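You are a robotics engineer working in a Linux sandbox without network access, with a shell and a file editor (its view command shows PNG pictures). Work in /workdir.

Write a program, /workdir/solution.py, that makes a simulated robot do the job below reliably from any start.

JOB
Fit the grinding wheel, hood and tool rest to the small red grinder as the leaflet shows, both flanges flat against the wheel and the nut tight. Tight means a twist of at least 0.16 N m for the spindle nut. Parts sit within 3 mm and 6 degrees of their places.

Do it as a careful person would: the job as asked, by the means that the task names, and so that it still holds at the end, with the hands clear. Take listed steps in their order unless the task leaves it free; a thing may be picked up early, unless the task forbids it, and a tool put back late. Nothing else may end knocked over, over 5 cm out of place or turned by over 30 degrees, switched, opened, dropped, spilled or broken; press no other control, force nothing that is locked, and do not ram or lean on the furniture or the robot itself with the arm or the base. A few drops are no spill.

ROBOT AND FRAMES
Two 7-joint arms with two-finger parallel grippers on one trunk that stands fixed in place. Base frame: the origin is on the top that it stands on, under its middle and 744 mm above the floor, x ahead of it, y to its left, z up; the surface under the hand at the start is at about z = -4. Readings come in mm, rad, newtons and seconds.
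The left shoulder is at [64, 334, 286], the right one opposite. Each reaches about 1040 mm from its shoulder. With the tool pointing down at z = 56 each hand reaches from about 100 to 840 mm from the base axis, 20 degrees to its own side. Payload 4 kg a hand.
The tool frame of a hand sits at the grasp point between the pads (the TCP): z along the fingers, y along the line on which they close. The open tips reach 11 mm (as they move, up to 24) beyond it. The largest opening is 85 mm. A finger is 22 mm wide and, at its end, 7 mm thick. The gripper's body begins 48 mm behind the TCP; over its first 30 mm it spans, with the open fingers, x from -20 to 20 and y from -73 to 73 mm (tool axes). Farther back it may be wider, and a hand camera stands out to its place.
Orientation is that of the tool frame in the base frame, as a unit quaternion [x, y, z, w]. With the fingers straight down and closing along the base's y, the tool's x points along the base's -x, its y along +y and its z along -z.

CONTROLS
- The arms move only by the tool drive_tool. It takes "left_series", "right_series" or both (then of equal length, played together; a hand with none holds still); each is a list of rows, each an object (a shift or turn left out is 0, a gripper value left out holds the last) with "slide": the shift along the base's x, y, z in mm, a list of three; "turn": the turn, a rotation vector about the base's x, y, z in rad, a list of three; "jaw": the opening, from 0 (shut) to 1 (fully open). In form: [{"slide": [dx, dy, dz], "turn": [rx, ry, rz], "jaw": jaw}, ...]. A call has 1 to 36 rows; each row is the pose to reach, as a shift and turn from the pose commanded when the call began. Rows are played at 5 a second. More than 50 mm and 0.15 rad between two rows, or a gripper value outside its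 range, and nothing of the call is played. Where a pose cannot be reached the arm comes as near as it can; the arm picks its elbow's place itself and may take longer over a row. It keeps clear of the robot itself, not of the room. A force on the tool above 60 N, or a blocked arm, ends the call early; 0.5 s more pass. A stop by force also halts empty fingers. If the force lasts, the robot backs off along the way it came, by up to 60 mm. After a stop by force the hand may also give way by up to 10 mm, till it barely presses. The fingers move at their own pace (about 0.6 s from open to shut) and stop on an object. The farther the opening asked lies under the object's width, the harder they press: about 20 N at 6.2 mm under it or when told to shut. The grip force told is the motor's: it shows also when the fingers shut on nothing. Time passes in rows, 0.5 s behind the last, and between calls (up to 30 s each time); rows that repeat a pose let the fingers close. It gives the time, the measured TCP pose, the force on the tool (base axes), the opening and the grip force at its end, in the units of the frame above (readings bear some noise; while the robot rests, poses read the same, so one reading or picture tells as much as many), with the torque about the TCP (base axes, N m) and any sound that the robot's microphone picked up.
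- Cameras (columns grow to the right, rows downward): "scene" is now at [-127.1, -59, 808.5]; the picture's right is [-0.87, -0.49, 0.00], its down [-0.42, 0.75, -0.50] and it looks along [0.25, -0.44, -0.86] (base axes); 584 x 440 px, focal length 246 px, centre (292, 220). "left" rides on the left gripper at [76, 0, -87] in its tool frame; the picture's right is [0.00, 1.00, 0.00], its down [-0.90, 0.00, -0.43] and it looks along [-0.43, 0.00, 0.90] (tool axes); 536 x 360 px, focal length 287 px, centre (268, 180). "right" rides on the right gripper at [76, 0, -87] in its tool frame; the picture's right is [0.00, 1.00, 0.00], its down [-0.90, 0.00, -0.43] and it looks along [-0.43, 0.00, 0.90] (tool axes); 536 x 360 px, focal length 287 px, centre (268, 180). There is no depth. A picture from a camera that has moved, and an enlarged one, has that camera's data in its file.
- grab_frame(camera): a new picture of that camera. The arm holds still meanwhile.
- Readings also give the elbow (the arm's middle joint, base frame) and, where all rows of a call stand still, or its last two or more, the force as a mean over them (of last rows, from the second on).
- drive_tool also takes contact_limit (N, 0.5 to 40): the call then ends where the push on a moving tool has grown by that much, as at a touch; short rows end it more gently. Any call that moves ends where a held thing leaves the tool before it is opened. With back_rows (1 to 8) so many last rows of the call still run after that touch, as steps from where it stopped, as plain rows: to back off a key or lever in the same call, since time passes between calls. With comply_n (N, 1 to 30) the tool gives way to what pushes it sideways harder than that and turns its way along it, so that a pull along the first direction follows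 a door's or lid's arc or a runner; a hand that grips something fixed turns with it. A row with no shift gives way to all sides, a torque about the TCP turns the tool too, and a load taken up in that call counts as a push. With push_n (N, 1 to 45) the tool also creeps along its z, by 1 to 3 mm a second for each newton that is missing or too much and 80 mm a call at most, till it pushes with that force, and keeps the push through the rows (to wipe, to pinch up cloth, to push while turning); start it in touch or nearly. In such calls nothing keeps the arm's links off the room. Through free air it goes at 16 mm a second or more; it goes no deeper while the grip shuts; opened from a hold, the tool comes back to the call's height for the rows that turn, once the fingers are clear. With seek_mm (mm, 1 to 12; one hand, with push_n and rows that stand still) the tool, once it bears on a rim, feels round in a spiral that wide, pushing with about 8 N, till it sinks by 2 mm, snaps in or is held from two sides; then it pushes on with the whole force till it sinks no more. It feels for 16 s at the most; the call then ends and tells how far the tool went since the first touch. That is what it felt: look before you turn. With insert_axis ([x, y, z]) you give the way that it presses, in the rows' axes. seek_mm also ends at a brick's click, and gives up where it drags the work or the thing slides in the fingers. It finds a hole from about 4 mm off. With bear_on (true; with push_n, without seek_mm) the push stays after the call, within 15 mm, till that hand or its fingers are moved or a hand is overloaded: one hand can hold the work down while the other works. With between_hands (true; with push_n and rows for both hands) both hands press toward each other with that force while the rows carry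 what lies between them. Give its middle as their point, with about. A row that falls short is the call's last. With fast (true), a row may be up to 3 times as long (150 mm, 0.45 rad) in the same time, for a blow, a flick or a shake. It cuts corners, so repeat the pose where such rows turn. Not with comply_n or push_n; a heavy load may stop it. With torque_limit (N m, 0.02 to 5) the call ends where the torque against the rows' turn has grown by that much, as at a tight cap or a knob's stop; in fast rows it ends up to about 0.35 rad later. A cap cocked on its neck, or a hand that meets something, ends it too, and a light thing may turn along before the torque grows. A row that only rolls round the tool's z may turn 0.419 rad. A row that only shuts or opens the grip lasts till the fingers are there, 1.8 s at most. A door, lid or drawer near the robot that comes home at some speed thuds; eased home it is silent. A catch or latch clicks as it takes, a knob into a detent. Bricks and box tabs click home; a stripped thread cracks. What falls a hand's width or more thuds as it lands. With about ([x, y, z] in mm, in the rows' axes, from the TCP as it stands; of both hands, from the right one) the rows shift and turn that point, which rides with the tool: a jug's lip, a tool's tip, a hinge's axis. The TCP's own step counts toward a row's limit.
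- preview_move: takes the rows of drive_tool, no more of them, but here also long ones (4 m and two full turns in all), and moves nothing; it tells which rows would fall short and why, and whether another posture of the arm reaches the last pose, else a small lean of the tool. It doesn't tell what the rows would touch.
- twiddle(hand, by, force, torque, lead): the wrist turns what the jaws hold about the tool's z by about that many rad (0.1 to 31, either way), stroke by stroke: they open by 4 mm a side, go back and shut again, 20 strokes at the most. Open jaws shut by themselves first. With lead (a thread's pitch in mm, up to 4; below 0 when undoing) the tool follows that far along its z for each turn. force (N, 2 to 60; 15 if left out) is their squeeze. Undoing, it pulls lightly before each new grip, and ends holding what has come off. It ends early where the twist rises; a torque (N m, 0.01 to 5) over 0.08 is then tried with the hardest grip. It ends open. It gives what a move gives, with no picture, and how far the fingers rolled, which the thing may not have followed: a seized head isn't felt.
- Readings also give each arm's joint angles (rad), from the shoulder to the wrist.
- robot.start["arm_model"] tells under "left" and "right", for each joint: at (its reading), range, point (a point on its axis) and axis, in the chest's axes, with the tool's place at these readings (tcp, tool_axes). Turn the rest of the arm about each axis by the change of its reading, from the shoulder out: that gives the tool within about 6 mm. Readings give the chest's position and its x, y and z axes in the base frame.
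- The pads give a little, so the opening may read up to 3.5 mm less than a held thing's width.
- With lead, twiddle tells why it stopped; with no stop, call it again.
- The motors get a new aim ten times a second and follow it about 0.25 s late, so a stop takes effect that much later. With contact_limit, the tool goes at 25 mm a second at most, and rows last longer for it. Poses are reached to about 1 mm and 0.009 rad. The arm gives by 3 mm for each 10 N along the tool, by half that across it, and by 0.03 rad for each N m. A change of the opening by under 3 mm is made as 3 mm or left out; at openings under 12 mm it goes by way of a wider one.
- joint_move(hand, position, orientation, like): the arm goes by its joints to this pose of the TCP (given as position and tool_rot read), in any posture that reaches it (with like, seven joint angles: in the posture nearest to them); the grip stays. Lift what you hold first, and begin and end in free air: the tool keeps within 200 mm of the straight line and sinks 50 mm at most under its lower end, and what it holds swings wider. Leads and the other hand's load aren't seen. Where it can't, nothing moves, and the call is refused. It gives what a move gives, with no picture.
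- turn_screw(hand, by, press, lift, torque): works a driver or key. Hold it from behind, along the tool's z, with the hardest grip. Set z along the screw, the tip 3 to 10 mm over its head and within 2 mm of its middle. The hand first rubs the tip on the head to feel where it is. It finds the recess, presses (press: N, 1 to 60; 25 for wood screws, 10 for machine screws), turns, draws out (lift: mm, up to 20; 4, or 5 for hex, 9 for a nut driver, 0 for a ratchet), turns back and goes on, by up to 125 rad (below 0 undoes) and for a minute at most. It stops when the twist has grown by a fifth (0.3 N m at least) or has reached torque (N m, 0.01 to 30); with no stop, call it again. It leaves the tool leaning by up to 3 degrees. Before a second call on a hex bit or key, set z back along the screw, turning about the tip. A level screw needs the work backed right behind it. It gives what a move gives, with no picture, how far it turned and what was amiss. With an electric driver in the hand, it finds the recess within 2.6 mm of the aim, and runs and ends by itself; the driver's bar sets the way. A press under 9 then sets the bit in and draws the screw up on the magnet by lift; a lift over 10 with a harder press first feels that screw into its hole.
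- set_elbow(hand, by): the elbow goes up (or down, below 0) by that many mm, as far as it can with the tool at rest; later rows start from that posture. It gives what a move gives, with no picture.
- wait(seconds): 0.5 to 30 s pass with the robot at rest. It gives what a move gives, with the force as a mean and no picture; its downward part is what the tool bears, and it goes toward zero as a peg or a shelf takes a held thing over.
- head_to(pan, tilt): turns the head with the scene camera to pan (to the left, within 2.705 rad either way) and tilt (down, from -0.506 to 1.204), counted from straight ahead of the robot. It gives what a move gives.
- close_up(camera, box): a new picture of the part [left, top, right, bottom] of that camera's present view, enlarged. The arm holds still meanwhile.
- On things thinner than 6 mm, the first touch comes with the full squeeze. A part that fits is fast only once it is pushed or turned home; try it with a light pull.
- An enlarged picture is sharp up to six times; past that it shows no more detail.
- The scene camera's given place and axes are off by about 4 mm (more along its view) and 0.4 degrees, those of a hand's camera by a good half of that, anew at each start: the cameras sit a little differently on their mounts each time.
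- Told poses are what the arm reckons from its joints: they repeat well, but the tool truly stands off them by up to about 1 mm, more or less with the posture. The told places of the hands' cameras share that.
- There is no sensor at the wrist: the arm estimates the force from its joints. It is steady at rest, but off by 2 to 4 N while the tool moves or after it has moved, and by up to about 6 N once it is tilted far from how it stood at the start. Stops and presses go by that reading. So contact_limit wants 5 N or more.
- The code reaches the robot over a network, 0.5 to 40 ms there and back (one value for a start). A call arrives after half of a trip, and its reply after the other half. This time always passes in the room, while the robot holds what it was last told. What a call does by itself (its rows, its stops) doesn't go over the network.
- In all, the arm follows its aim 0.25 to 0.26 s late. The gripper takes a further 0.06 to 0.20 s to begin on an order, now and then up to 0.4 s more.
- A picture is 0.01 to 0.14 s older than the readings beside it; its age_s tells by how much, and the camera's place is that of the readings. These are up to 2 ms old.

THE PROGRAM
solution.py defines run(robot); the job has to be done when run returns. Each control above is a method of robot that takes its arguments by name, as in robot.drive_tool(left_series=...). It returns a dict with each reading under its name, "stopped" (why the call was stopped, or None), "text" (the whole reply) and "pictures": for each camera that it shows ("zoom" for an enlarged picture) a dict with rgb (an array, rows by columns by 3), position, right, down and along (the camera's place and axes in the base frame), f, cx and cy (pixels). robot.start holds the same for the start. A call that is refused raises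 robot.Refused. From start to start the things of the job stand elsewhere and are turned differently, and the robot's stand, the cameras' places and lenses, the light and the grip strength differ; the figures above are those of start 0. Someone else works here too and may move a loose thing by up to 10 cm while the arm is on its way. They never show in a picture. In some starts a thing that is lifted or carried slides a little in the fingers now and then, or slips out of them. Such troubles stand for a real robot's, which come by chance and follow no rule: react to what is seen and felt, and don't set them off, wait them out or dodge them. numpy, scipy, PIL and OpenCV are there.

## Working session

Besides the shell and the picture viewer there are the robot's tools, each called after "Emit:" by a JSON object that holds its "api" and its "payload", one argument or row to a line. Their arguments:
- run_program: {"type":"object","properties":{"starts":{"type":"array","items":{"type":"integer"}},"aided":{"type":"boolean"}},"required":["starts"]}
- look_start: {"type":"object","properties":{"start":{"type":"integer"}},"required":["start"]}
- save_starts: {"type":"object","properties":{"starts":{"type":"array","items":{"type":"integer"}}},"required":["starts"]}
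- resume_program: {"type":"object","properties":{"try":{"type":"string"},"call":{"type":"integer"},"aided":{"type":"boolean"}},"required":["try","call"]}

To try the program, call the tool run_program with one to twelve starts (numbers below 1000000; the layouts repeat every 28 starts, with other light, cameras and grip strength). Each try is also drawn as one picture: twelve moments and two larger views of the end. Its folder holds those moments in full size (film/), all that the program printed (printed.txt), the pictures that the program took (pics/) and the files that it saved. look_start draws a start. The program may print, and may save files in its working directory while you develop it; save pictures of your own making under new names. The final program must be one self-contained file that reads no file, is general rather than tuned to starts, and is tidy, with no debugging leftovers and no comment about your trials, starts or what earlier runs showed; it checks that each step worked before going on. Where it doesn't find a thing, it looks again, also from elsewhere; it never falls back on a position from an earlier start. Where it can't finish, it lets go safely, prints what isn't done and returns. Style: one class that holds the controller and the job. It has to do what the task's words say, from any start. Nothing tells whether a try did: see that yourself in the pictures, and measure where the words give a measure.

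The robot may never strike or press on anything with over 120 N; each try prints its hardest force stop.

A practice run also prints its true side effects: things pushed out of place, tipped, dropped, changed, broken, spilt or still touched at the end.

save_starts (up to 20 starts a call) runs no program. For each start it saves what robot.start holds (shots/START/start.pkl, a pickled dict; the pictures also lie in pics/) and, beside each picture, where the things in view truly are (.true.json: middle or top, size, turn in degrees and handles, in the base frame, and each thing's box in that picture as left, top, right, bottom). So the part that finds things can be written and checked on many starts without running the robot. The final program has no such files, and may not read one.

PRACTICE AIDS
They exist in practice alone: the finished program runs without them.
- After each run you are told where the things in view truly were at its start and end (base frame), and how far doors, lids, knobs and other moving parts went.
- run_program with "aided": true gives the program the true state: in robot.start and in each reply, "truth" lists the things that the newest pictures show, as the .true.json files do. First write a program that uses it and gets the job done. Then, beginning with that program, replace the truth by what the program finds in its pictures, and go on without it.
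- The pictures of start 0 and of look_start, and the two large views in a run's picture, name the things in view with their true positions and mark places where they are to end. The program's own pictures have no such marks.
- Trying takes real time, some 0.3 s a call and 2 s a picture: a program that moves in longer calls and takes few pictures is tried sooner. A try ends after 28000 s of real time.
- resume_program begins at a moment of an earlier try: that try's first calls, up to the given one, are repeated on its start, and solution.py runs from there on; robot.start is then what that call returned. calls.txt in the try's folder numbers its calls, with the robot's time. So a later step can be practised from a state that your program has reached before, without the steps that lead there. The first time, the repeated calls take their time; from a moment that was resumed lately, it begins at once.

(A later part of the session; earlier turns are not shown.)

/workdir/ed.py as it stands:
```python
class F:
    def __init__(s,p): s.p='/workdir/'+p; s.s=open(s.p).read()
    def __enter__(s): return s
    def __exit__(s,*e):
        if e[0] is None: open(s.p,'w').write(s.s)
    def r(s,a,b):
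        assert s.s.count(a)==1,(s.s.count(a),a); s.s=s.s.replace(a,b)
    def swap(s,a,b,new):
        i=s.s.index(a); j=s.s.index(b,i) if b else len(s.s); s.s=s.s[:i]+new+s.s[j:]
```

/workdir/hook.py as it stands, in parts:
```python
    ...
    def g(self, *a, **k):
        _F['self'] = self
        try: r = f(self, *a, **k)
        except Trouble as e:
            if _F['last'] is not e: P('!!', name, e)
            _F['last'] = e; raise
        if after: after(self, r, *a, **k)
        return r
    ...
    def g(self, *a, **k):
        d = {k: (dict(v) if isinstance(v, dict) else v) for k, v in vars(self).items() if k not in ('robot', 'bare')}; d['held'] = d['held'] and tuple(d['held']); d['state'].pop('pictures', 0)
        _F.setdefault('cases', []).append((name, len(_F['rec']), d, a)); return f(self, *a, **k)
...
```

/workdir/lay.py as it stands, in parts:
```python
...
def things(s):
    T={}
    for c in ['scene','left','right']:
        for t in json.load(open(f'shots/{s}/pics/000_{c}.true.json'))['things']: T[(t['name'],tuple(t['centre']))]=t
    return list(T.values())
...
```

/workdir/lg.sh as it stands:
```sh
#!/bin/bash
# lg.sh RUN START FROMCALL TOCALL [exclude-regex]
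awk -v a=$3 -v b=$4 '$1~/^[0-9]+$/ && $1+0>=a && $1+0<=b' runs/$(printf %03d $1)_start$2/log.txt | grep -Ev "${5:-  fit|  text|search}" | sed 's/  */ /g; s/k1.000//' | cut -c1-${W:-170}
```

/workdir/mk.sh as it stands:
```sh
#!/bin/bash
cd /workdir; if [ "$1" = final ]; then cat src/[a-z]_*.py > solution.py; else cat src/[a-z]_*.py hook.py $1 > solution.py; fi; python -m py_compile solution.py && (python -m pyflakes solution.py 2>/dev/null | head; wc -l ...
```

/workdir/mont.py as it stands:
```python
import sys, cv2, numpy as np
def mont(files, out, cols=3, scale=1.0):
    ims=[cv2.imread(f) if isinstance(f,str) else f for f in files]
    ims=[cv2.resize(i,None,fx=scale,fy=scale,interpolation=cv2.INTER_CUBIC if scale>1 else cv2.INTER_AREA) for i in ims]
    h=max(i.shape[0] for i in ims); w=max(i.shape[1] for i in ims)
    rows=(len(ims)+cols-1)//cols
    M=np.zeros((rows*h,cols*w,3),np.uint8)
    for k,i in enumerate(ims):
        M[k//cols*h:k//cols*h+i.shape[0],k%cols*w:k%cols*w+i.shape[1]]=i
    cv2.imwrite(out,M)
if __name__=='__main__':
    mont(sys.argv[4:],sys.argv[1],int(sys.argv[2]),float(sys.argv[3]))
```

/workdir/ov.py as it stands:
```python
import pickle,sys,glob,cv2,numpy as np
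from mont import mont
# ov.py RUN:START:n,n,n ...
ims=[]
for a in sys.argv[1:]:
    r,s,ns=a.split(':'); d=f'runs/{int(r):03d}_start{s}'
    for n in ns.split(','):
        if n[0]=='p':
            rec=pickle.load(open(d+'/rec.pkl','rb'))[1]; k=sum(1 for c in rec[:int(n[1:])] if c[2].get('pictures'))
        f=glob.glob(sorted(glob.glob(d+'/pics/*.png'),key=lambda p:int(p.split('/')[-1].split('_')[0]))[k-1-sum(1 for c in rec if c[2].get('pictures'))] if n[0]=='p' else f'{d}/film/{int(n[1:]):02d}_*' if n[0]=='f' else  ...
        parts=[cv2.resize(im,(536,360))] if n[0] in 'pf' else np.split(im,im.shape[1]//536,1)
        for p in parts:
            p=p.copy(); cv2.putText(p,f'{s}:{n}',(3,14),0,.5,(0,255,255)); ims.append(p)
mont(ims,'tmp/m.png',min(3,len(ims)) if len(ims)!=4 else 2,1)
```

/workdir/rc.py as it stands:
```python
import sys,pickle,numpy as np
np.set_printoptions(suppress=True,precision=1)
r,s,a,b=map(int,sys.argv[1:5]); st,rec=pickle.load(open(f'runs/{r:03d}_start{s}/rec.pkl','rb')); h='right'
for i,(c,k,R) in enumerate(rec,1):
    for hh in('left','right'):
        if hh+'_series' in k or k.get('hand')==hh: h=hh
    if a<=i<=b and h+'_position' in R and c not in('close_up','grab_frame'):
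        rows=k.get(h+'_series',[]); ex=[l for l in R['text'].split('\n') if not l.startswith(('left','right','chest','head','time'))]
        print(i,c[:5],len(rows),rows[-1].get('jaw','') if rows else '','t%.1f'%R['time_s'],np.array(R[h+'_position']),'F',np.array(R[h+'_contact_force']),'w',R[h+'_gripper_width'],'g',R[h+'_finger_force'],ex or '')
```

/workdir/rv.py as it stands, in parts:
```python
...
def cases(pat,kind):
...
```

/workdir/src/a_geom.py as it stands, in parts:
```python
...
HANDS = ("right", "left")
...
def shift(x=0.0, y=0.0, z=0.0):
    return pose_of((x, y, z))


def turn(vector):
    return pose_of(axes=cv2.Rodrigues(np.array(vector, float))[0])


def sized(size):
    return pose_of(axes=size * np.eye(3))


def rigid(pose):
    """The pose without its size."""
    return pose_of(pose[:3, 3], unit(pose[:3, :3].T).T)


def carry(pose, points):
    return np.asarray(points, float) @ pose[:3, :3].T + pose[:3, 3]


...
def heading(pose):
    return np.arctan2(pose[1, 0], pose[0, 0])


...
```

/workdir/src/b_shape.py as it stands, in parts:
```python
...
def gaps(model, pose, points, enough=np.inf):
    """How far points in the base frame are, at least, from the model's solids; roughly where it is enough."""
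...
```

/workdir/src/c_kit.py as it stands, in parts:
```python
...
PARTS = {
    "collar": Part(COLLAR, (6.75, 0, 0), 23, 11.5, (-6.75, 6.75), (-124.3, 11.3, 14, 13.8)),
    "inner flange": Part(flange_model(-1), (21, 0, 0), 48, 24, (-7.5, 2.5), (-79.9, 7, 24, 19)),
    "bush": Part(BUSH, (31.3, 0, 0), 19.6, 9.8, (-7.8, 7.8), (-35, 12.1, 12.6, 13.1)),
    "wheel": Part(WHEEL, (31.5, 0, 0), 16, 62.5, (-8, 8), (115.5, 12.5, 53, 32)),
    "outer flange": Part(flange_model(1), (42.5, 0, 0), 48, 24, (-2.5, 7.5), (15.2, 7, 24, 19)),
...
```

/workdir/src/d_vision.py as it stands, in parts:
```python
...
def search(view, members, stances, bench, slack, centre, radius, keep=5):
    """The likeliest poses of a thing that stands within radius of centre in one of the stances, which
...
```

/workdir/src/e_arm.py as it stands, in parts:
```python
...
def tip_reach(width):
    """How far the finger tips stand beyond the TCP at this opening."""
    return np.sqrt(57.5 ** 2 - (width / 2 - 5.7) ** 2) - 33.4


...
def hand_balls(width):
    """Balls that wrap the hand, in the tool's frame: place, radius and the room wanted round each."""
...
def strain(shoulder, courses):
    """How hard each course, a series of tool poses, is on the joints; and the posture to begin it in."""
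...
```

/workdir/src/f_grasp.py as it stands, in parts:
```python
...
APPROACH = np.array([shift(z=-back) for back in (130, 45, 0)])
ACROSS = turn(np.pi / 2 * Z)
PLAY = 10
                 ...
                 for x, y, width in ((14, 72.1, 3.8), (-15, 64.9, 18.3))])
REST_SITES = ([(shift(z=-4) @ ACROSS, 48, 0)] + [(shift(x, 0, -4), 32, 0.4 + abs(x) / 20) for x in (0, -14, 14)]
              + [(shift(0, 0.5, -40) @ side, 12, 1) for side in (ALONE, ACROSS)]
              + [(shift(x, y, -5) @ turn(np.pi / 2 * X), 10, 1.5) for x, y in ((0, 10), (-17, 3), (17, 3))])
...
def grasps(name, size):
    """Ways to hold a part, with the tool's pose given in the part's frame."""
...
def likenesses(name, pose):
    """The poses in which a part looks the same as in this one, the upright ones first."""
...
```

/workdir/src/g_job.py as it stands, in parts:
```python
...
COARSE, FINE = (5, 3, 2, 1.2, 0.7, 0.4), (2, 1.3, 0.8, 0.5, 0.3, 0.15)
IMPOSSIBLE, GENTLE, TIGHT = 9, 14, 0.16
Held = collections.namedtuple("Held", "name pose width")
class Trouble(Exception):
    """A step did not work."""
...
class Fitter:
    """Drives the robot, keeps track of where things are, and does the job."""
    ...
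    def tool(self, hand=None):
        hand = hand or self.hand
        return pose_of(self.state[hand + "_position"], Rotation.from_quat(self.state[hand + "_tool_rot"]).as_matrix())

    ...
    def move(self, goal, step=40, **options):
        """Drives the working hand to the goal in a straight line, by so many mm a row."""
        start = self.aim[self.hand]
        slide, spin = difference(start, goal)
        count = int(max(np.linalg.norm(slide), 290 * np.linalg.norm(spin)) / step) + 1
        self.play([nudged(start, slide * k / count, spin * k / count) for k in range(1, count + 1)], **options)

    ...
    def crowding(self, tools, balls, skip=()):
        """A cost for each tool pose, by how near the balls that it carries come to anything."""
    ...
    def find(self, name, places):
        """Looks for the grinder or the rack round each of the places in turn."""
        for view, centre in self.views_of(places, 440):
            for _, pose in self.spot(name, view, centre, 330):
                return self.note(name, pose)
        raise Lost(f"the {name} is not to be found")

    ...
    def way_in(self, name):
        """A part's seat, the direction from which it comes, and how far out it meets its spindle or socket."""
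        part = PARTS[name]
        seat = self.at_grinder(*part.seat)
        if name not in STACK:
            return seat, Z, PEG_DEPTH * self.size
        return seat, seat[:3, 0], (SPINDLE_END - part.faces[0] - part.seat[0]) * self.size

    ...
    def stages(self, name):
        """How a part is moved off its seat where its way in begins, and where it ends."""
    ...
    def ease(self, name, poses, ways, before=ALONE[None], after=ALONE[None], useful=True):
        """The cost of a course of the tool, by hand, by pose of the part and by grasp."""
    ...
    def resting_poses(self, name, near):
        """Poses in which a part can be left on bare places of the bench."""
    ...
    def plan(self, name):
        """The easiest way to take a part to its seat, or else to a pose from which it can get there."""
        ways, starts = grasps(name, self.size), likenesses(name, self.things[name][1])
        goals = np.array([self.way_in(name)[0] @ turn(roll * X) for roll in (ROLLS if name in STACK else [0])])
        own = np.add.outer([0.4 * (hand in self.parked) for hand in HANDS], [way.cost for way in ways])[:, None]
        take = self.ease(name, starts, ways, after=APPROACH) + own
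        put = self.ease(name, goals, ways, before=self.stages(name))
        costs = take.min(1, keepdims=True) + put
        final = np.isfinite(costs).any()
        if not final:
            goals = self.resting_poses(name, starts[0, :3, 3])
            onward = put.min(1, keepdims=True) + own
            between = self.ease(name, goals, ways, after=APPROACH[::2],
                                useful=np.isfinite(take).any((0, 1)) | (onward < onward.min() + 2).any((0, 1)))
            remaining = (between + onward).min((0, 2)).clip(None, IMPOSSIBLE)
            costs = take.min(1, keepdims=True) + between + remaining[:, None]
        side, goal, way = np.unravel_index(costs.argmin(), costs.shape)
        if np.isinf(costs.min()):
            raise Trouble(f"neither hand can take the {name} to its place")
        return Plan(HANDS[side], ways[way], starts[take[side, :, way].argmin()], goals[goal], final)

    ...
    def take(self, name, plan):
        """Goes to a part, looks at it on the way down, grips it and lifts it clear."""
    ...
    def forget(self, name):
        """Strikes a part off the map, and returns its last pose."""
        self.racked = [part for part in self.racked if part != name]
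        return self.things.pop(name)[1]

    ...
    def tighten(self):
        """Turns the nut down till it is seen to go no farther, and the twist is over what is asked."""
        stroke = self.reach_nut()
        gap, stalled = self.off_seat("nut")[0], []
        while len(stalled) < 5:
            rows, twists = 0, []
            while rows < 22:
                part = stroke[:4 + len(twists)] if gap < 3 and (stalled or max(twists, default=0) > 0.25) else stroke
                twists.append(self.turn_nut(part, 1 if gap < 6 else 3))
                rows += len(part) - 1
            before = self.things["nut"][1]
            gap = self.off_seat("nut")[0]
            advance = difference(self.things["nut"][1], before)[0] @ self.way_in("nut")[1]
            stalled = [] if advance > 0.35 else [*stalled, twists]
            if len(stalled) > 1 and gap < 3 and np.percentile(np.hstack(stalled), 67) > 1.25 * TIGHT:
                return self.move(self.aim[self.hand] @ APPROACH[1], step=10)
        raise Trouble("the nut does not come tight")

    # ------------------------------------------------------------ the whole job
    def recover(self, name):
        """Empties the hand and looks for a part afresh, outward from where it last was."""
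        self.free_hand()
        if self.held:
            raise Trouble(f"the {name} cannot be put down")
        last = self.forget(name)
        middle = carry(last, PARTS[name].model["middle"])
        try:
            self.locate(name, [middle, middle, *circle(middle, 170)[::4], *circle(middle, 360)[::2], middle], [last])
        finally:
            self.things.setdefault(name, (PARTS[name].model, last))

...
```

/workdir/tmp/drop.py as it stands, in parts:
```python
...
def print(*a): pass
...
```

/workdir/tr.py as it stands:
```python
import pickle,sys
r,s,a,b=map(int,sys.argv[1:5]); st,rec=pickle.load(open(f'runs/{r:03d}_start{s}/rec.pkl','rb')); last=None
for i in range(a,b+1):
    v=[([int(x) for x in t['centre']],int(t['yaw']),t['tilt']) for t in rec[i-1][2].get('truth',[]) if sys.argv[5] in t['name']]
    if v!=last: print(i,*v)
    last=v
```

```bash
cd /workdir && W=190 ./lg.sh 32 36 440 520 'search|fit [0-9]+ (close|sight|measure)|travel r|travel l'; python rc.py 32 36 465 468 | cut -c1-110; python rc.py 32 36 493 499 | cut -c1-110; python ov.py 32:36:p463,p465,p490,p492; python tr.py 32 38 1 700 'wheel flange' | grep '(' | tail -12;  awk "/PLAN outer/{p=1} /PLAN nut/{p=0} p" runs/032_start38/log.txt | grep -E 'PLAN|!!|note|DROP|GIVE' | cut -c1-150
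```

```text
 457 714 fit 118 second_look_nut share 0.65 339 [ 216.7 -341.9 19.5] y70.3 t11.9 k0.963 f954 min 0.95 ERR [0.7 0.1 0.5] true [216.0, -342.0, 19.0] yaw -20.0 tilt 102
 457 714 note nut [ 216.7 -341.9 19.5] y70.3 t11.9 k0.963 ERR [0.7 0.1 0.5] true [216.0, -342.0, 19.0] yaw -20.0 tilt 102
 457 714 PLAN nut left final w33 c0.0 tips [-3.1 0. -7.4] z [-0.4 -0. -0.9] x [ 0.9 0. -0.4] tilts 11 24
 461 723 sight nut [ 217. -341.8 19.7] y70.0 t12.0 k0.963 ERR [1. 0.2 0.7] true [216.0, -342.0, 19.0] yaw -20.0 tilt 102
 463 724 sight nut [ 216.8 -341.6 19.8] y70.0 t11.9 k0.963 ERR [0.8 0.4 0.8] true [216.0, -342.0, 19.0] yaw -20.0 tilt 102
 467 732 DROPPED nut 4 [ 218.1 -339. 66.9]
 468 732 !! take the nut has slipped
 486 751 fit 128 second_look_nut share 0.75 338 [ 215.4 -347. 20. ] y-110.3 t13.6 k0.963 f947 min 0.99 ERR [ 0.4 -0. 1. ] true [215.0, -347.0, 19.0] yaw -20.0 tilt 103
 486 751 note nut [ 215.4 -347. 20. ] y-110.3 t13.6 k0.963 ERR [ 0.4 -0. 1. ] true [215.0, -347.0, 19.0] yaw -20.0 tilt 103
 486 751 PLAN nut left final w33 c0.0 tips [-3.1 0. -7.4] z [-0.4 -0. -0.9] x [ 0.9 0. -0.4] tilts 9 24
 490 759 sight nut [ 215.6 -347. 20.1] y70.0 t13.3 k0.963 ERR [ 0.6 -0. 1.1] true [215.0, -347.0, 19.0] yaw -20.0 tilt 103
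 492 761 sight nut [ 215.9 -345.9 19.6] y69.7 t13.1 k0.963 ERR [0.9 1.1 0.6] true [215.0, -347.0, 19.0] yaw -20.0 tilt 103
 502 784 !! measure_held the nut has swung round in the fingers
 506 803 text drive_tool ["stopped in row 16 (left hand): the force on the tool changed by as much as was asked; the commanded pose now lies on the row's line, as far along as the tool got"]
465 drive 2  t727.6 [ 217.1 -338.7   34.2] F [-0.6  0.1 -0.4] w 42.5 g 0.2 
466 drive 1 0.0 t728.8 [ 217.9 -338.6   34.2] F [-1.1  1.   0.1] w 32.9 g 33.3 
467 drive 8 0 t731.5 [ 218.1 -339.    66.9] F [-1.3  0.8 -1.2] w 0.0 g 27.9 
468 drive 1  t732.2 [ 218.  -339.    66.8] F [-1.3  0.7 -1.2] w 0.0 g 27.0 
493 drive 1 0.5027625429988893 t761.6 [ 219.1 -336.5   78.7] F [-0.6  0.3 -1.5] w 43.3 g 0.1 
494 drive 2  t764.0 [ 216.4 -343.9   33.8] F [-1.1  1.4 -0.1] w 43.3 g 0.1 
495 drive 1 0.0 t765.6 [ 216.4 -343.9   34.1] F [-1.   1.6 -0.1] w 32.9 g 33.9 
496 drive 5  t767.1 [ 216.8 -342.9   66.6] F [-3.2  2.2 -7.2] w 32.9 g 33.8 
497 drive 6  t769.2 [ 216.4 -343.1  149.9] F [-1.5 -0.5 -7.4] w 32.9 g 33.7 
498 drive 36  t776.9 [ 207.1 -176.8  136.5] F [-3.2  0.4 -0.2] w 32.9 g 34.2 
499 drive 27  t782.9 [209.5 -54.7 149.4] F [-0.6 -1.8 -2.6] w 32.9 g 34.0 
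336 ([225, -426, 94], 176, 90) ([241, -736, 136], -31, 90)
337 ([225, -426, 94], 176, 90) ([-137, -686, 21], 16, 90)
338 ([225, -426, 94], 176, 90) ([-247, -666, -688], -164, 48)
339 ([225, -426, 94], 176, 90) ([-171, -221, -605], -138, 135)
340 ([225, -426, 94], 176, 90) ([-203, -237, -736], 126, 177)
341 ([225, -426, 94], 176, 90) ([-203, -237, -737], 126, 180)
345 ([-203, -237, -737], 126, 180)
396 ([225, -426, 94], 176, 90)
433 ([225, -426, 94], 176, 90)
462 ([-203, -237, -737], 126, 180)
514 ([225, -426, 94], 176, 90)
656 ([225, -426, 94], 176, 90)
 325   480 PLAN outer flange right final w46 c1.0 tips [ 9.4  0.  -7.8] z [-0.2 -0.  -1. ] x [ 1.   0.  -0.2] tilts 11 11
 337   500 DROPPED outer flange 9 [ 237.6 -574.5  149.3]
 338   501 !! travel the outer flange has slipped
 532   784 !! locate the outer flange is not to be found
 532   784 GIVEUP outer flange the outer flange is not to be found
```

View /workdir/tmp/m.png

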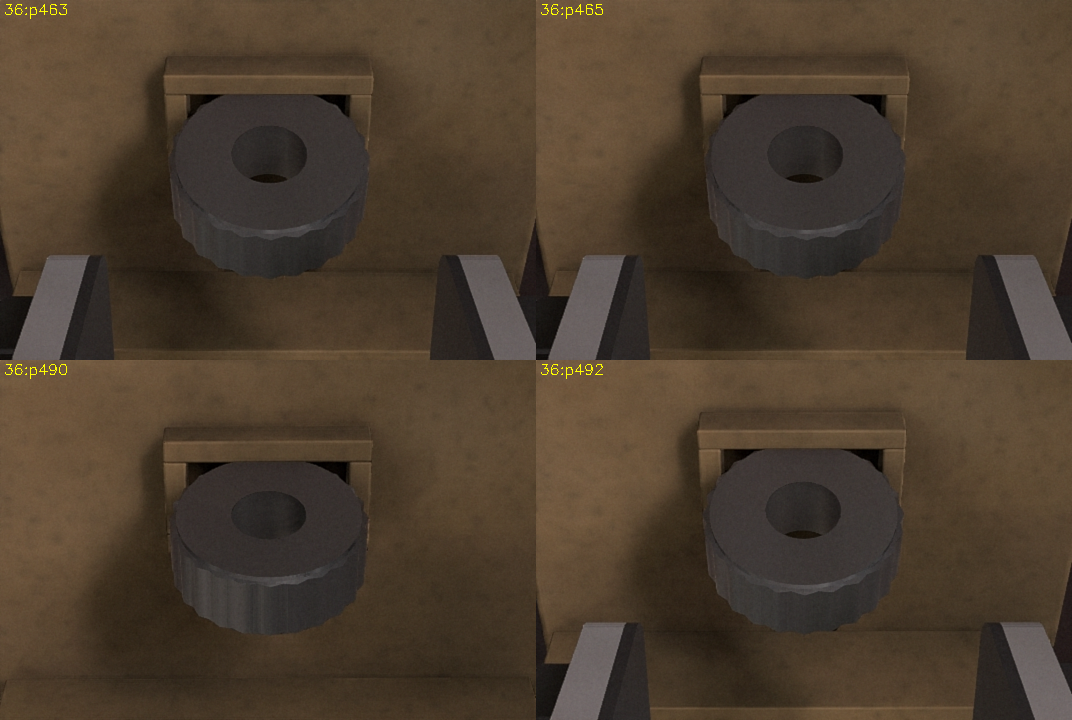

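```bash
cd /workdir && python - <<'E'
from ed import F
with F('src/g_job.py') as f:
    f.swap("            onward = put.min(1, keepdims=True) + own", "        side, goal, way = np.unravel", '''            between = self.ease(name, goals, ways, after=APPROACH[::2])
            onward = put.min(1, keepdims=True)
            for _ in range(3):
                remaining = (between + own + onward).min((0, 2))[:, None] + REGRASP
                onward = np.minimum(onward, (between + remaining).min(1, keepdims=True))
            costs = take.min(1, keepdims=True) + between + remaining
''')
    f.r("IMPOSSIBLE, GENTLE, TIGHT = 9, 14, 0.16","IMPOSSIBLE, REGRASP, GENTLE, TIGHT = 9, 3, 14, 0.16")
E
./mk.sh; cat > tmp/pl.py <<'E'
from rv import *
import time,sys
tilt=lambda T: np.degrees(np.arccos(-T[2, 2].clip(-1, 1)))
ps=lambda T:'%s y%.0f t%.0f'%(T[:3,3].round(),np.degrees(heading(T)),np.degrees(np.arccos(rigid(T)[2,2].clip(-1,1))))
def chain(f,name):
    for k in range(6):
        t=time.process_time()
        try: p=f.plan(name)
        except Trouble as e: print('   ',e); return
        print('   ',p.hand,'final' if p.final else ps(p.goal),'w%.0f c%.1f'%p.grasp[1:],'tilts %.0f %.0f'%(tilt(p.start@p.grasp.tool),tilt(p.goal@p.grasp.tool)),'%.1fs'%(time.process_time()-t))
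        if p.final: return
        f.things[name]=(PARTS[name].model,p.goal@sized(f.size)); f.parked={h for h in HANDS if h!=p.hand}
E
cat tmp/pl.py - <<'E' | python -
for pat,ns in (('runs/032_start36',[577]),('runs/032_start38',[714,736,801]),('runs/032_start35',[596,631])):
    for d,n,make,a in cases(pat,'plan'):
        if n in ns:
            f=make(); print(d,n,a,ps(f.things[a[0]][1]),len(grasps(a[0],f.size))); chain(f,a[0])
E
```

```text
1752 solution.py
runs/032_start36 577 ('hood',) [245. 390.   9.] y-84 t86 1434
    neither hand can take the hood to its place
runs/032_start38 714 ('tool rest',) [188. -96.  58.] y-151 t0 2308
    neither hand can take the tool rest to its place
runs/032_start38 736 ('tool rest',) [ 145. -104.   24.] y-170 t79 2308
    neither hand can take the tool rest to its place
runs/032_start38 801 ('tool rest',) [ 337. -117.   16.] y45 t77 2308
    neither hand can take the tool rest to its place
runs/032_start35 596 ('tool rest',) [208. 460.   1.] y168 t169 2306
    left [137. 479.  25.] y180 t67 w11 c1.4 tilts 46 68 27.0s
    left [258. 502.  25.] y135 t67 w31 c0.4 tilts 23 23 27.9s
    left [273. 487.  50.] y180 t0 w31 c0.4 tilts 7 60 27.7s
    left final w46 c0.2 tilts 0 0 0.4s
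runs/032_start35 631 ('tool rest',) [ 93. 488.  25.] y180 t67 2306
    left [255. 482.  25.] y90 t67 w10 c2.2 tilts 27 27 26.2s
    left [273. 487.  50.] y180 t0 w31 c0.4 tilts 7 60 27.8s
    left final w46 c0.2 tilts 0 0 0.4s
```

```bash
cd /workdir && cat tmp/pl.py - <<'E' | python -
for pat,ns in (('runs/032_start36',[577]),('runs/032_start38',[714])):
    for d,n,make,a in cases(pat,'plan'):
        if n in ns:
            f=make(); name=a[0]; ways=grasps(name,f.size); goals=np.array([f.way_in(name)[0]])
            print({k:v[1][:3,3].round().tolist() for k,v in f.things.items()}, f.open_room.round(), f.shoulder)
            put=f.ease(name,goals,ways,before=f.stages(name)); print(name,put.min((1,2)),np.isfinite(put).sum((1,2)))
            take=f.ease(name,likenesses(name,f.things[name][1]),ways,after=APPROACH); print(take.min((1,2)),np.isfinite(take).sum((1,2)))
            if name=='hood':
                G=f.resting_poses(name,f.things[name][1][:3,3]); b=f.ease(name,G,ways,after=APPROACH[::2]); F=np.isfinite(b).any(0).reshape(5,3,8,-1)
                print(G[::24,:3,3].round()); print(F.any(2).sum(-1)); A=F.any((0,2)); A=np.vstack([A,np.isfinite(put).any((0,1)),np.isfinite(take).any((0,1))]).astype(int); print(A@A.T)
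E
```

```text
{'bench': [0.0, 0.0, -8.0], 'trunk': [0.0, 0.0, 0.0], 'right': [60.0, -330.0, 0.0], 'left': [60.0, 330.0, 0.0], 'leaflet 0': [517.0, 24.0, -4.0], 'leaflet 1': [589.0, 818.0, -5.0], 'grinder': [219.0, 35.0, 88.0], 'holder': [270.0, 322.0, -8.0], 'tool rest': [283.0, 303.0, 53.0], 'rack': [237.0, -284.0, -8.0], 'collar': [219.0, 29.0, 88.0], 'inner flange': [217.0, 15.0, 88.0], 'bush': [217.0, 6.0, 88.0], 'wheel': [217.0, 5.0, 88.0], 'outer flange': [215.0, -6.0, 88.0], 'nut': [214.0, -19.0, 88.0], 'hood': [245.0, 390.0, 9.0]} [ 710. 1025. 1201. 1211. 1054.  752.  353.  295.  310.  295.  301.  429.  575.  665.  681.  640.] {'right': array([  60.1, -330. ,  285.8]), 'left': array([ 60.1, 330. , 285.8])}
hood [0. 0.] [326 326]
[0.22 0.35] [8 4]
[[ 422.  396.  -19.]
 [ 483.  309.  -19.]
 [  62.  186.  -19.]
 [ 140. -111.  -19.]
 [ 330.  456.  -19.]]
[[506 138 418]
 [506 144 418]
 [329 105 328]
 [487 140 404]
 [453 142 400]]
[[506   0  27 317   0]
 [  0 148   0   0  11]
 [ 27   0 418   0   0]
 [317   0   0 326   0]
 [  0  11   0   0  11]]
{'bench': [0.0, 0.0, -1.0], 'trunk': [0.0, 0.0, 0.0], 'right': [60.0, -330.0, 0.0], 'left': [60.0, 330.0, 0.0], 'leaflet 0': [579.0, 384.0, -4.0], 'leaflet 1': [497.0, -387.0, -5.0], 'grinder': [226.0, -408.0, 94.0], 'holder': [219.0, -98.0, -1.0], 'tool rest': [188.0, -96.0, 58.0], 'rack': [250.0, -722.0, -1.0], 'collar': [226.0, -415.0, 94.0], 'inner flange': [225.0, -428.0, 94.0], 'bush': [224.0, -438.0, 94.0], 'wheel': [224.0, -438.0, 94.0], 'outer flange': [240.0, -561.0, 136.0], 'nut': [222.0, -462.0, 94.0], 'hood': [224.0, -438.0, 94.0]} [ 697.  846.  882.  800.  614.  392.  301.  295.  310.  311.  595.  830.  982. 1001.  884.  752.] {'right': array([  60. , -329.8,  285.7]), 'left': array([ 60. , 330.2, 285.7])}
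tool rest [inf inf] [0 0]
[0.04 0.  ] [336 609]
```

```bash
cd /workdir && for s in 37 35 38; do awk "/PLAN hood/{p=1} /PLAN tool/{p=0} p" runs/032_start$s/log.txt | grep -E 'PLAN|!!|note|DROP|GIVE' | sed 's/  */ /g' | cut -c1-170; done; python - <<'E'
from ed import F
with F('src/g_job.py') as f:
    f.r("between = self.ease(name, goals, ways, after=APPROACH[::2])","between = np.hstack([self.ease(name, some, ways, after=APPROACH[::2]) for some in np.split(goals, 10)])")
    f.r(", useful=True):","):"); f.r(" & useful\n","\n")
    f.r('''        shape = shapes[np.argmin(crowding.max(1) + crowding.mean(1) + 0.3 * stretch.mean(1)
                                 + np.abs(shapes) @ (0.002, 0.002, 0.2))]''','''        unavoidable = min(crowding[0, [0, -1]].max(), 1)
        shape = shapes[np.argmin(crowding.max(1).clip(unavoidable) + crowding.mean(1) + 0.3 * stretch.mean(1)
                                 + np.abs(shapes) @ (0.002, 0.002, 0.2))]''')
with F('src/f_grasp.py') as f:
    f.r("(-15, 64.9, 18.3))","(-15, 63.8, 20.5))")
E
./mk.sh; cat tmp/pl.py - <<'E' | python -
for pat,ns in (('runs/032_start36',[577]),('runs/032_start38',[714,736])):
    for d,n,make,a in cases(pat,'plan'):
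        if n in ns:
            f=make(); f.things['outer flange']=(PARTS['outer flange'].model,f.way_in('outer flange')[0]@sized(f.size)); print(d,n,a,ps(f.things[a[0]][1]),len(grasps(a[0],f.size))); chain(f,a[0])
E
```

```text
 702 957 PLAN hood left final w11 c0.4 tips [ 0. 83.3 -3.5] z [ 0. -0. -1.] x [0. 1. 0.] tilts 1 0
 714 976 DROPPED hood 1 [520.9 425.3 172. ]
 715 976 !! travel the hood has slipped
 729 999 note hood [479.3 485.1 10.5] y-136.7 t86.3 k0.936 ERR [ 0.7 -0.8 2. ] true [502.0, 489.0, 10.0] yaw 47.0 tilt 90
 729 999 PLAN hood left final w11 c2.4 tips [ -6.4 77.3 -18.9] z [-1. 0. -0.3] x [-0.3 0. 1. ] tilts 11 75
 753 1043 note hood [276.2 116.4 89.5] y-130.5 t0.0 k0.936 ERR [ 1.8 -1.8 2.6] true [291.0, 104.0, 96.0] yaw -131.0 tilt 3
 488 741 PLAN hood left final w11 c0.4 tips [ 0. 84.7 -3.4] z [ 0. -0. -1.] x [0. 1. 0.] tilts 3 0
 499 758 !! travel the hood has slipped
 513 782 note hood [337.1 491.2 15.2] y-47.2 t84.4 k0.953 ERR [-0.1 -1.1 0.5] true [356.0, 478.0, 19.0] yaw -48.0 tilt 85
 513 782 PLAN hood left REGRASP [465.6 350. 14.9] y-45.0 t90.0 k1.000 w11 c1.7 tips [ 11. 78.7 -23.8] z [1. 0. 0.] x [ 0. 0. -1.] tilts 10 0
 524 802 DROPPED hood 8 [416.8 499.2 209. ]
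 525 803 !! travel the hood has slipped
 539 826 note hood [534.4 479.4 15.7] y-71.9 t90.5 k0.953 ERR [-0.4 0.6 0.5] true [531.0, 455.0, 15.0] yaw 130.0 tilt 90
 539 826 PLAN hood left final w11 c2.4 tips [ -6.4 78.7 -19.3] z [-1. -0. -0.3] x [ 0.3 0. -1. ] tilts 16 75
 564 879 note hood [240.9 95.8 94.9] y-89.1 t0.0 k0.953 ERR [2.1 0.1 2.2] true [261.0, 96.0, 102.0] yaw -90.0 tilt 3
 636 934 PLAN hood right final w11 c0.4 tips [ 0. 84.5 -3.4] z [ 0. -0. -1.] x [0. 1. 0.] tilts 2 0
 648 952 DROPPED hood 10 [ 340.4 -208.3 154.2]
 649 953 !! travel the hood has slipped
 663 977 note hood [ 180.3 -154.1 -14. ] y-97.0 t42.1 k0.952 ERR [-0.7 -0.4 -0.4] true [191.0, -157.0, 8.0] yaw -97.0 tilt 44
 663 977 PLAN hood left REGRASP [ 352.5 -123.3 -12.4] y180.0 t44.0 k1.000 w30 c1.7 tips [-0. 56.2 21.8] z [ 0. -0.3 -1. ] x [ 0. 1. -0.3] tilts 26 28
 685 1034 PLAN hood right final w11 c0.4 tips [ 0. 84.5 -3.4] z [ 0. -0. -1.] x [0. 1. 0.] tilts 44 0
 714 1084 note hood [ 224. -438.2 93.7] y-94.0 t0.0 k0.952 ERR [ 2.1 -0.7 3. ] true [244.0, -439.0, 100.0] yaw -94.0 tilt 2
1753 solution.py
runs/032_start36 577 ('hood',) [245. 390.   9.] y-84 t86 1888
    left [330. 475. -19.] y180 t44 w20 c5.5 tilts 37 54 15.2s
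    left final w12 c0.4 tilts 44 0 0.2s
runs/032_start38 714 ('tool rest',) [188. -96.  58.] y-151 t0 2308
    neither hand can take the tool rest to its place
runs/032_start38 736 ('tool rest',) [ 145. -104.   24.] y-170 t79 2308
    neither hand can take the tool rest to its place
```

```bash
cd /workdir && grep -l . runs/*_start10/log.txt | while read l; do echo $l; grep 'PLAN tool' $l | cut -c1-170; done; cat tmp/pl.py - <<'E' | python -
np.set_printoptions(precision=2,suppress=True)
for d,n,make,a in cases('runs/032_start38','plan'):
    if n==714:
        f=make(); f.things['outer flange']=(PARTS['outer flange'].model,f.way_in('outer flange')[0]@sized(f.size)); name=a[0]
        ways=grasps(name,f.size); C=f.stages(name)@f.way_in(name)[0]@np.array([w.tool for w in ways])[:,None]
        ok=np.flatnonzero(1+C[:,0,2,2]<.75)
        for h in HANDS:
            S=strain(f.shoulder[h],C[ok])[0]; seen=set(); R=[]
            for i,s in zip(ok,S):
                if s<9:
                    w=ways[i]; B=hand_balls(w.width+PLAY); P=carry(C[i,1],B[:,:3]); g={k:(gaps(*t,P)-B[:,3]) for k,t in f.things.items() if k!=name}; k=min(g,key=lambda k:g[k].min())
                    R.append((-g[k].min(),s,f.crowding(C[i],B,[name]).max(),w.width,k,B[g[k].argmin()],C[i,1,:3,2],C[i,1,:3,0]))
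            print(h,len(R))
            for r in sorted(R,key=lambda r:r[0]):
                key=tuple(r[6].round(1))
                if key not in seen and len(seen)<7: seen.add(key); print('  pen %.1f strain %.1f crowd %.1f w%.0f'%r[:4],*r[4:])
E
```

```text
runs/021_start10/log.txt
right 382
  pen -1.0 strain 0.0 crowd 0.3 w30 wheel [-10.   -21.23  21.23   1.     2.  ] [ 0.07  0.96 -0.26] [-0.02 -0.26 -0.97]
  pen -0.3 strain 0.0 crowd 0.7 w30 wheel [-10.   -21.23  21.23   1.     2.  ] [ 0.06  0.86 -0.5 ] [-0.04 -0.5  -0.87]
  pen -0.2 strain 0.9 crowd 0.8 w30 wheel [-10.   -21.23  21.23   1.     2.  ] [ 0.02  0.26 -0.97] [-0.07 -0.96 -0.26]
  pen 0.1 strain 0.0 crowd 11.1 w30 wheel [-10.   -21.23  21.23   1.     2.  ] [ 0.05  0.71 -0.71] [-0.05 -0.71 -0.71]
  pen 0.1 strain 0.1 crowd 11.1 w30 wheel [10.   21.23 21.23  1.    2.  ] [ 0.04  0.5  -0.87] [0.06 0.86 0.5 ]
  pen 7.8 strain 0.1 crowd 12.3 w46 hood [  0. -16. -75.  22.  12.] [-0.5   0.04 -0.87] [-0.86  0.06  0.5 ]
  pen 21.2 strain 0.0 crowd 14.5 w46 hood [ 20.   0. -98.  22.  14.] [-0.71  0.05 -0.71] [ 0.71 -0.05 -0.71]
left 284
  pen 3.6 strain 0.0 crowd 14.2 w30 right [   0.    0. -264.   46.   35.] [-0.02 -0.26 -0.97] [-0.07 -0.96  0.26]
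  pen 6.9 strain 0.0 crowd 17.9 w30 wheel [ 10.   -26.23   2.23   1.     2.  ] [-0.04 -0.5  -0.87] [-0.06 -0.86  0.5 ]
  pen 11.0 strain 0.2 crowd 16.1 w30 wheel [  0.   -35.23 -27.77  14.     6.  ] [-0.05 -0.71 -0.71] [-0.05 -0.71  0.71]
  pen 16.0 strain 0.0 crowd 16.9 w30 right [  0.  51. -75.  22.  12.] [-0.06 -0.86 -0.5 ] [-0.04 -0.5   0.87]
  pen 22.3 strain 0.2 crowd 15.7 w30 grinder [  0.  51. -75.  22.  12.] [-0.07 -0.96 -0.26] [ 0.02  0.26 -0.97]
```

```bash
cd /workdir && python - <<'E'
from ed import F
with F('src/f_grasp.py') as f:
    f.swap("REST_SITES = (","              + [(shift(0, 0.5, -40)",'''REST_SITES = ([(shift(z=-4) @ ACROSS, 48, 0), (shift(0, -10, -3) @ ACROSS @ turn(np.pi / 24 * Y), 48, 0.5)]
              + [(shift(x, 0, -4), 32, 0.4 + abs(x) / 20) for x in (0, -19, 19)]
''')
E
./mk.sh; sed -i "s/'tilts %.0f %.0f'/carry(p.grasp.tool,(0,0,tip_reach(p.grasp.width))).round(),p.grasp.tool[:3,2].round(1),p.grasp.tool[:3,0].round(1),&/" tmp/pl.py; cat tmp/pl.py - <<'E' | python -
for d,n,make,a in cases('runs/032_start38','plan'):
    if n in (714,736):
        f=make(); f.things['outer flange']=(PARTS['outer flange'].model,f.way_in('outer flange')[0]@sized(f.size)); print(d,n,a,ps(f.things[a[0]][1]),len(grasps(a[0],f.size)))
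        if n==714:
            name=a[0];ways=grasps(name,f.size); put=f.ease(name,np.array([f.way_in(name)[0]]),ways,before=f.stages(name))[:,0]+[w.cost for w in ways]
            for k in np.argsort(put.ravel())[:14]:
                h,i=divmod(k,len(ways)); w=ways[i]; print(h,'%.1f w%.0f c%.1f'%(put[h,i],w.width,w.cost),carry(w.tool,(0,0,tip_reach(w.width))).round(),w.tool[:3,2].round(1),w.tool[:3,0].round(1))
        chain(f,a[0])
E
```

```text
1754 solution.py
runs/032_start38 714 ('tool rest',) [188. -96.  58.] y-151 t0 2704
0 2.3 w30 c1.7 [ 18.   0. -16.] [-0.5 -0.  -0.9] [ 0.9  0.  -0.5]
0 2.4 w30 c1.7 [ 18.   0. -16.] [-0.5  0.  -0.9] [-0.9  0.   0.5]
0 2.7 w30 c2.3 [ 21.   0. -11.] [-0.5 -0.  -0.9] [ 0.9  0.  -0.5]
0 2.8 w30 c2.3 [ 21.   0. -11.] [-0.5  0.  -0.9] [-0.9  0.   0.5]
0 3.1 w30 c1.7 [ 21.   0. -16.] [-0.3 -0.  -1. ] [ 1.   0.  -0.3]
0 3.1 w46 c1.2 [ -0. -11.  -7.] [-0.  -0.4 -0.9] [-0.  -0.9  0.4]
0 3.1 w30 c2.3 [ 19.   0. -12.] [-0.7 -0.  -0.7] [ 0.7  0.  -0.7]
0 3.2 w30 c1.7 [ 21.   0. -16.] [-0.3  0.  -1. ] [-1.   0.   0.3]
0 3.3 w30 c2.3 [ 23.   0. -10.] [-0.3 -0.  -1. ] [ 1.   0.  -0.3]
0 3.3 w30 c2.3 [ 19.   0. -12.] [-0.7  0.  -0.7] [-0.7  0.   0.7]
0 3.3 w30 c2.3 [ 23.   0. -10.] [-0.3  0.  -1. ] [-1.   0.   0.3]
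0 3.8 w30 c2.1 [14.  0. -6.] [-0.9 -0.  -0.5] [ 0.5  0.  -0.9]
0 3.8 w30 c2.3 [ 17.   0. -12.] [-0.9 -0.  -0.5] [ 0.5  0.  -0.9]
0 3.9 w30 c2.1 [14.  0. -6.] [-0.9  0.  -0.5] [-0.5  0.   0.9]
    right [426. -94.  49.] y90 t0 w46 c0.0 [  0.   0. -21.] [-0.  0. -1.] [-0. -1.  0.] tilts 0 0 35.8s
    right final w30 c1.7 [ 18.   0. -16.] [-0.5 -0.  -0.9] [ 0.9  0.  -0.5] tilts 30 30 0.5s
runs/032_start38 736 ('tool rest',) [ 145. -104.   24.] y-170 t79 2704
    left [ 326. -124.   49.] y0 t0 w30 c0.4 [  9.   0. -19.] [ 0.5 -0.  -0.9] [0.9 0.  0.5] tilts 49 30 35.6s
    right final w30 c1.7 [ 18.   0. -16.] [-0.5  0.  -0.9] [-0.9  0.   0.5] tilts 30 30 0.5s
```

```bash
cd /workdir && cat tmp/pl.py - <<'E' | python -
Fitter.blocked=[]
for pat in ('runs/028_start13','runs/029*','runs/030*','runs/031*'):
    for d,n,make,a in cases(pat,'plan'):
        f=make(); name=a[0]; l=next((l for l in open(d+'/log.txt') if l.split()[0]==str(n) and 'PLAN' in l),None)
        if not l or 'REGRASP' in l or (d.endswith('35') and n>500): continue
        f.resting_poses=lambda *a: (_ for _ in ()).throw(Trouble('REGRASP'))
        try: p=f.plan(name); s='%s w%.0f c%.1f %.0f %.0f'%(p.hand,*p.grasp[1:],tilt(p.start@p.grasp.tool),tilt(p.goal@p.grasp.tool))
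        except Trouble as e: s=str(e)
        o=' '.join(re.search(r'(left|right) final (w\S+ c\S+).*tilts (.*)',l).groups())
        if o!=s: print(d[5:],name,'|',o,'->',s)
E
```

```text
030_start27 tool rest | right w30 c2.0 9 75 -> right w30 c2.1 9 75
031_start31 tool rest | right w31 c2.0 15 15 -> right w31 c1.7 15 15
031_start31 tool rest | right w31 c2.0 36 30 -> right w31 c1.7 36 30
031_start35 collar | left w22 c0.7 0 0 -> right w22 c0.7 0 9
031_start35 inner flange | left w46 c0.0 0 0 -> right w46 c0.0 9 9
031_start35 bush | left w19 c1.1 0 0 -> right w19 c1.1 0 0
031_start35 wheel | left w15 c0.0 0 0 -> right w15 c0.0 9 0
031_start35 outer flange | left w46 c1.0 11 11 -> right w46 c1.0 14 11
031_start35 outer flange | left w46 c1.0 11 11 -> right w46 c1.0 14 11
031_start35 outer flange | left w46 c1.0 11 11 -> right w46 c1.0 14 11
031_start35 tool rest | right w46 c0.4 15 15 -> right w46 c0.7 8 8
```

```bash
cd /workdir && python - <<'E'
from ed import F
with F('src/g_job.py') as f:
    f.r('''                return self.move(self.aim[self.hand] @ APPROACH[1], step=10)
        raise Trouble("the nut does not come tight")
''','''                break
        else:
            if gap > 3:
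                raise Trouble("the nut does not run down the thread")
            print("the nut turns no farther in the hardest grip, but its twist reads low")
        self.move(self.aim[self.hand] @ APPROACH[1], step=10)
''')
    f.r('''        last = self.forget(name)
        middle = carry(last, PARTS[name].model["middle"])
''','''        if name in self.racked:
            with contextlib.suppress(Lost):
                self.find("rack", [self.things["rack"][1][:3, 3]])
        last = self.forget(name)
        middle = carry(last, PARTS[name].model["middle"])
''')
E
./mk.sh
```

```text
1761 solution.py
```

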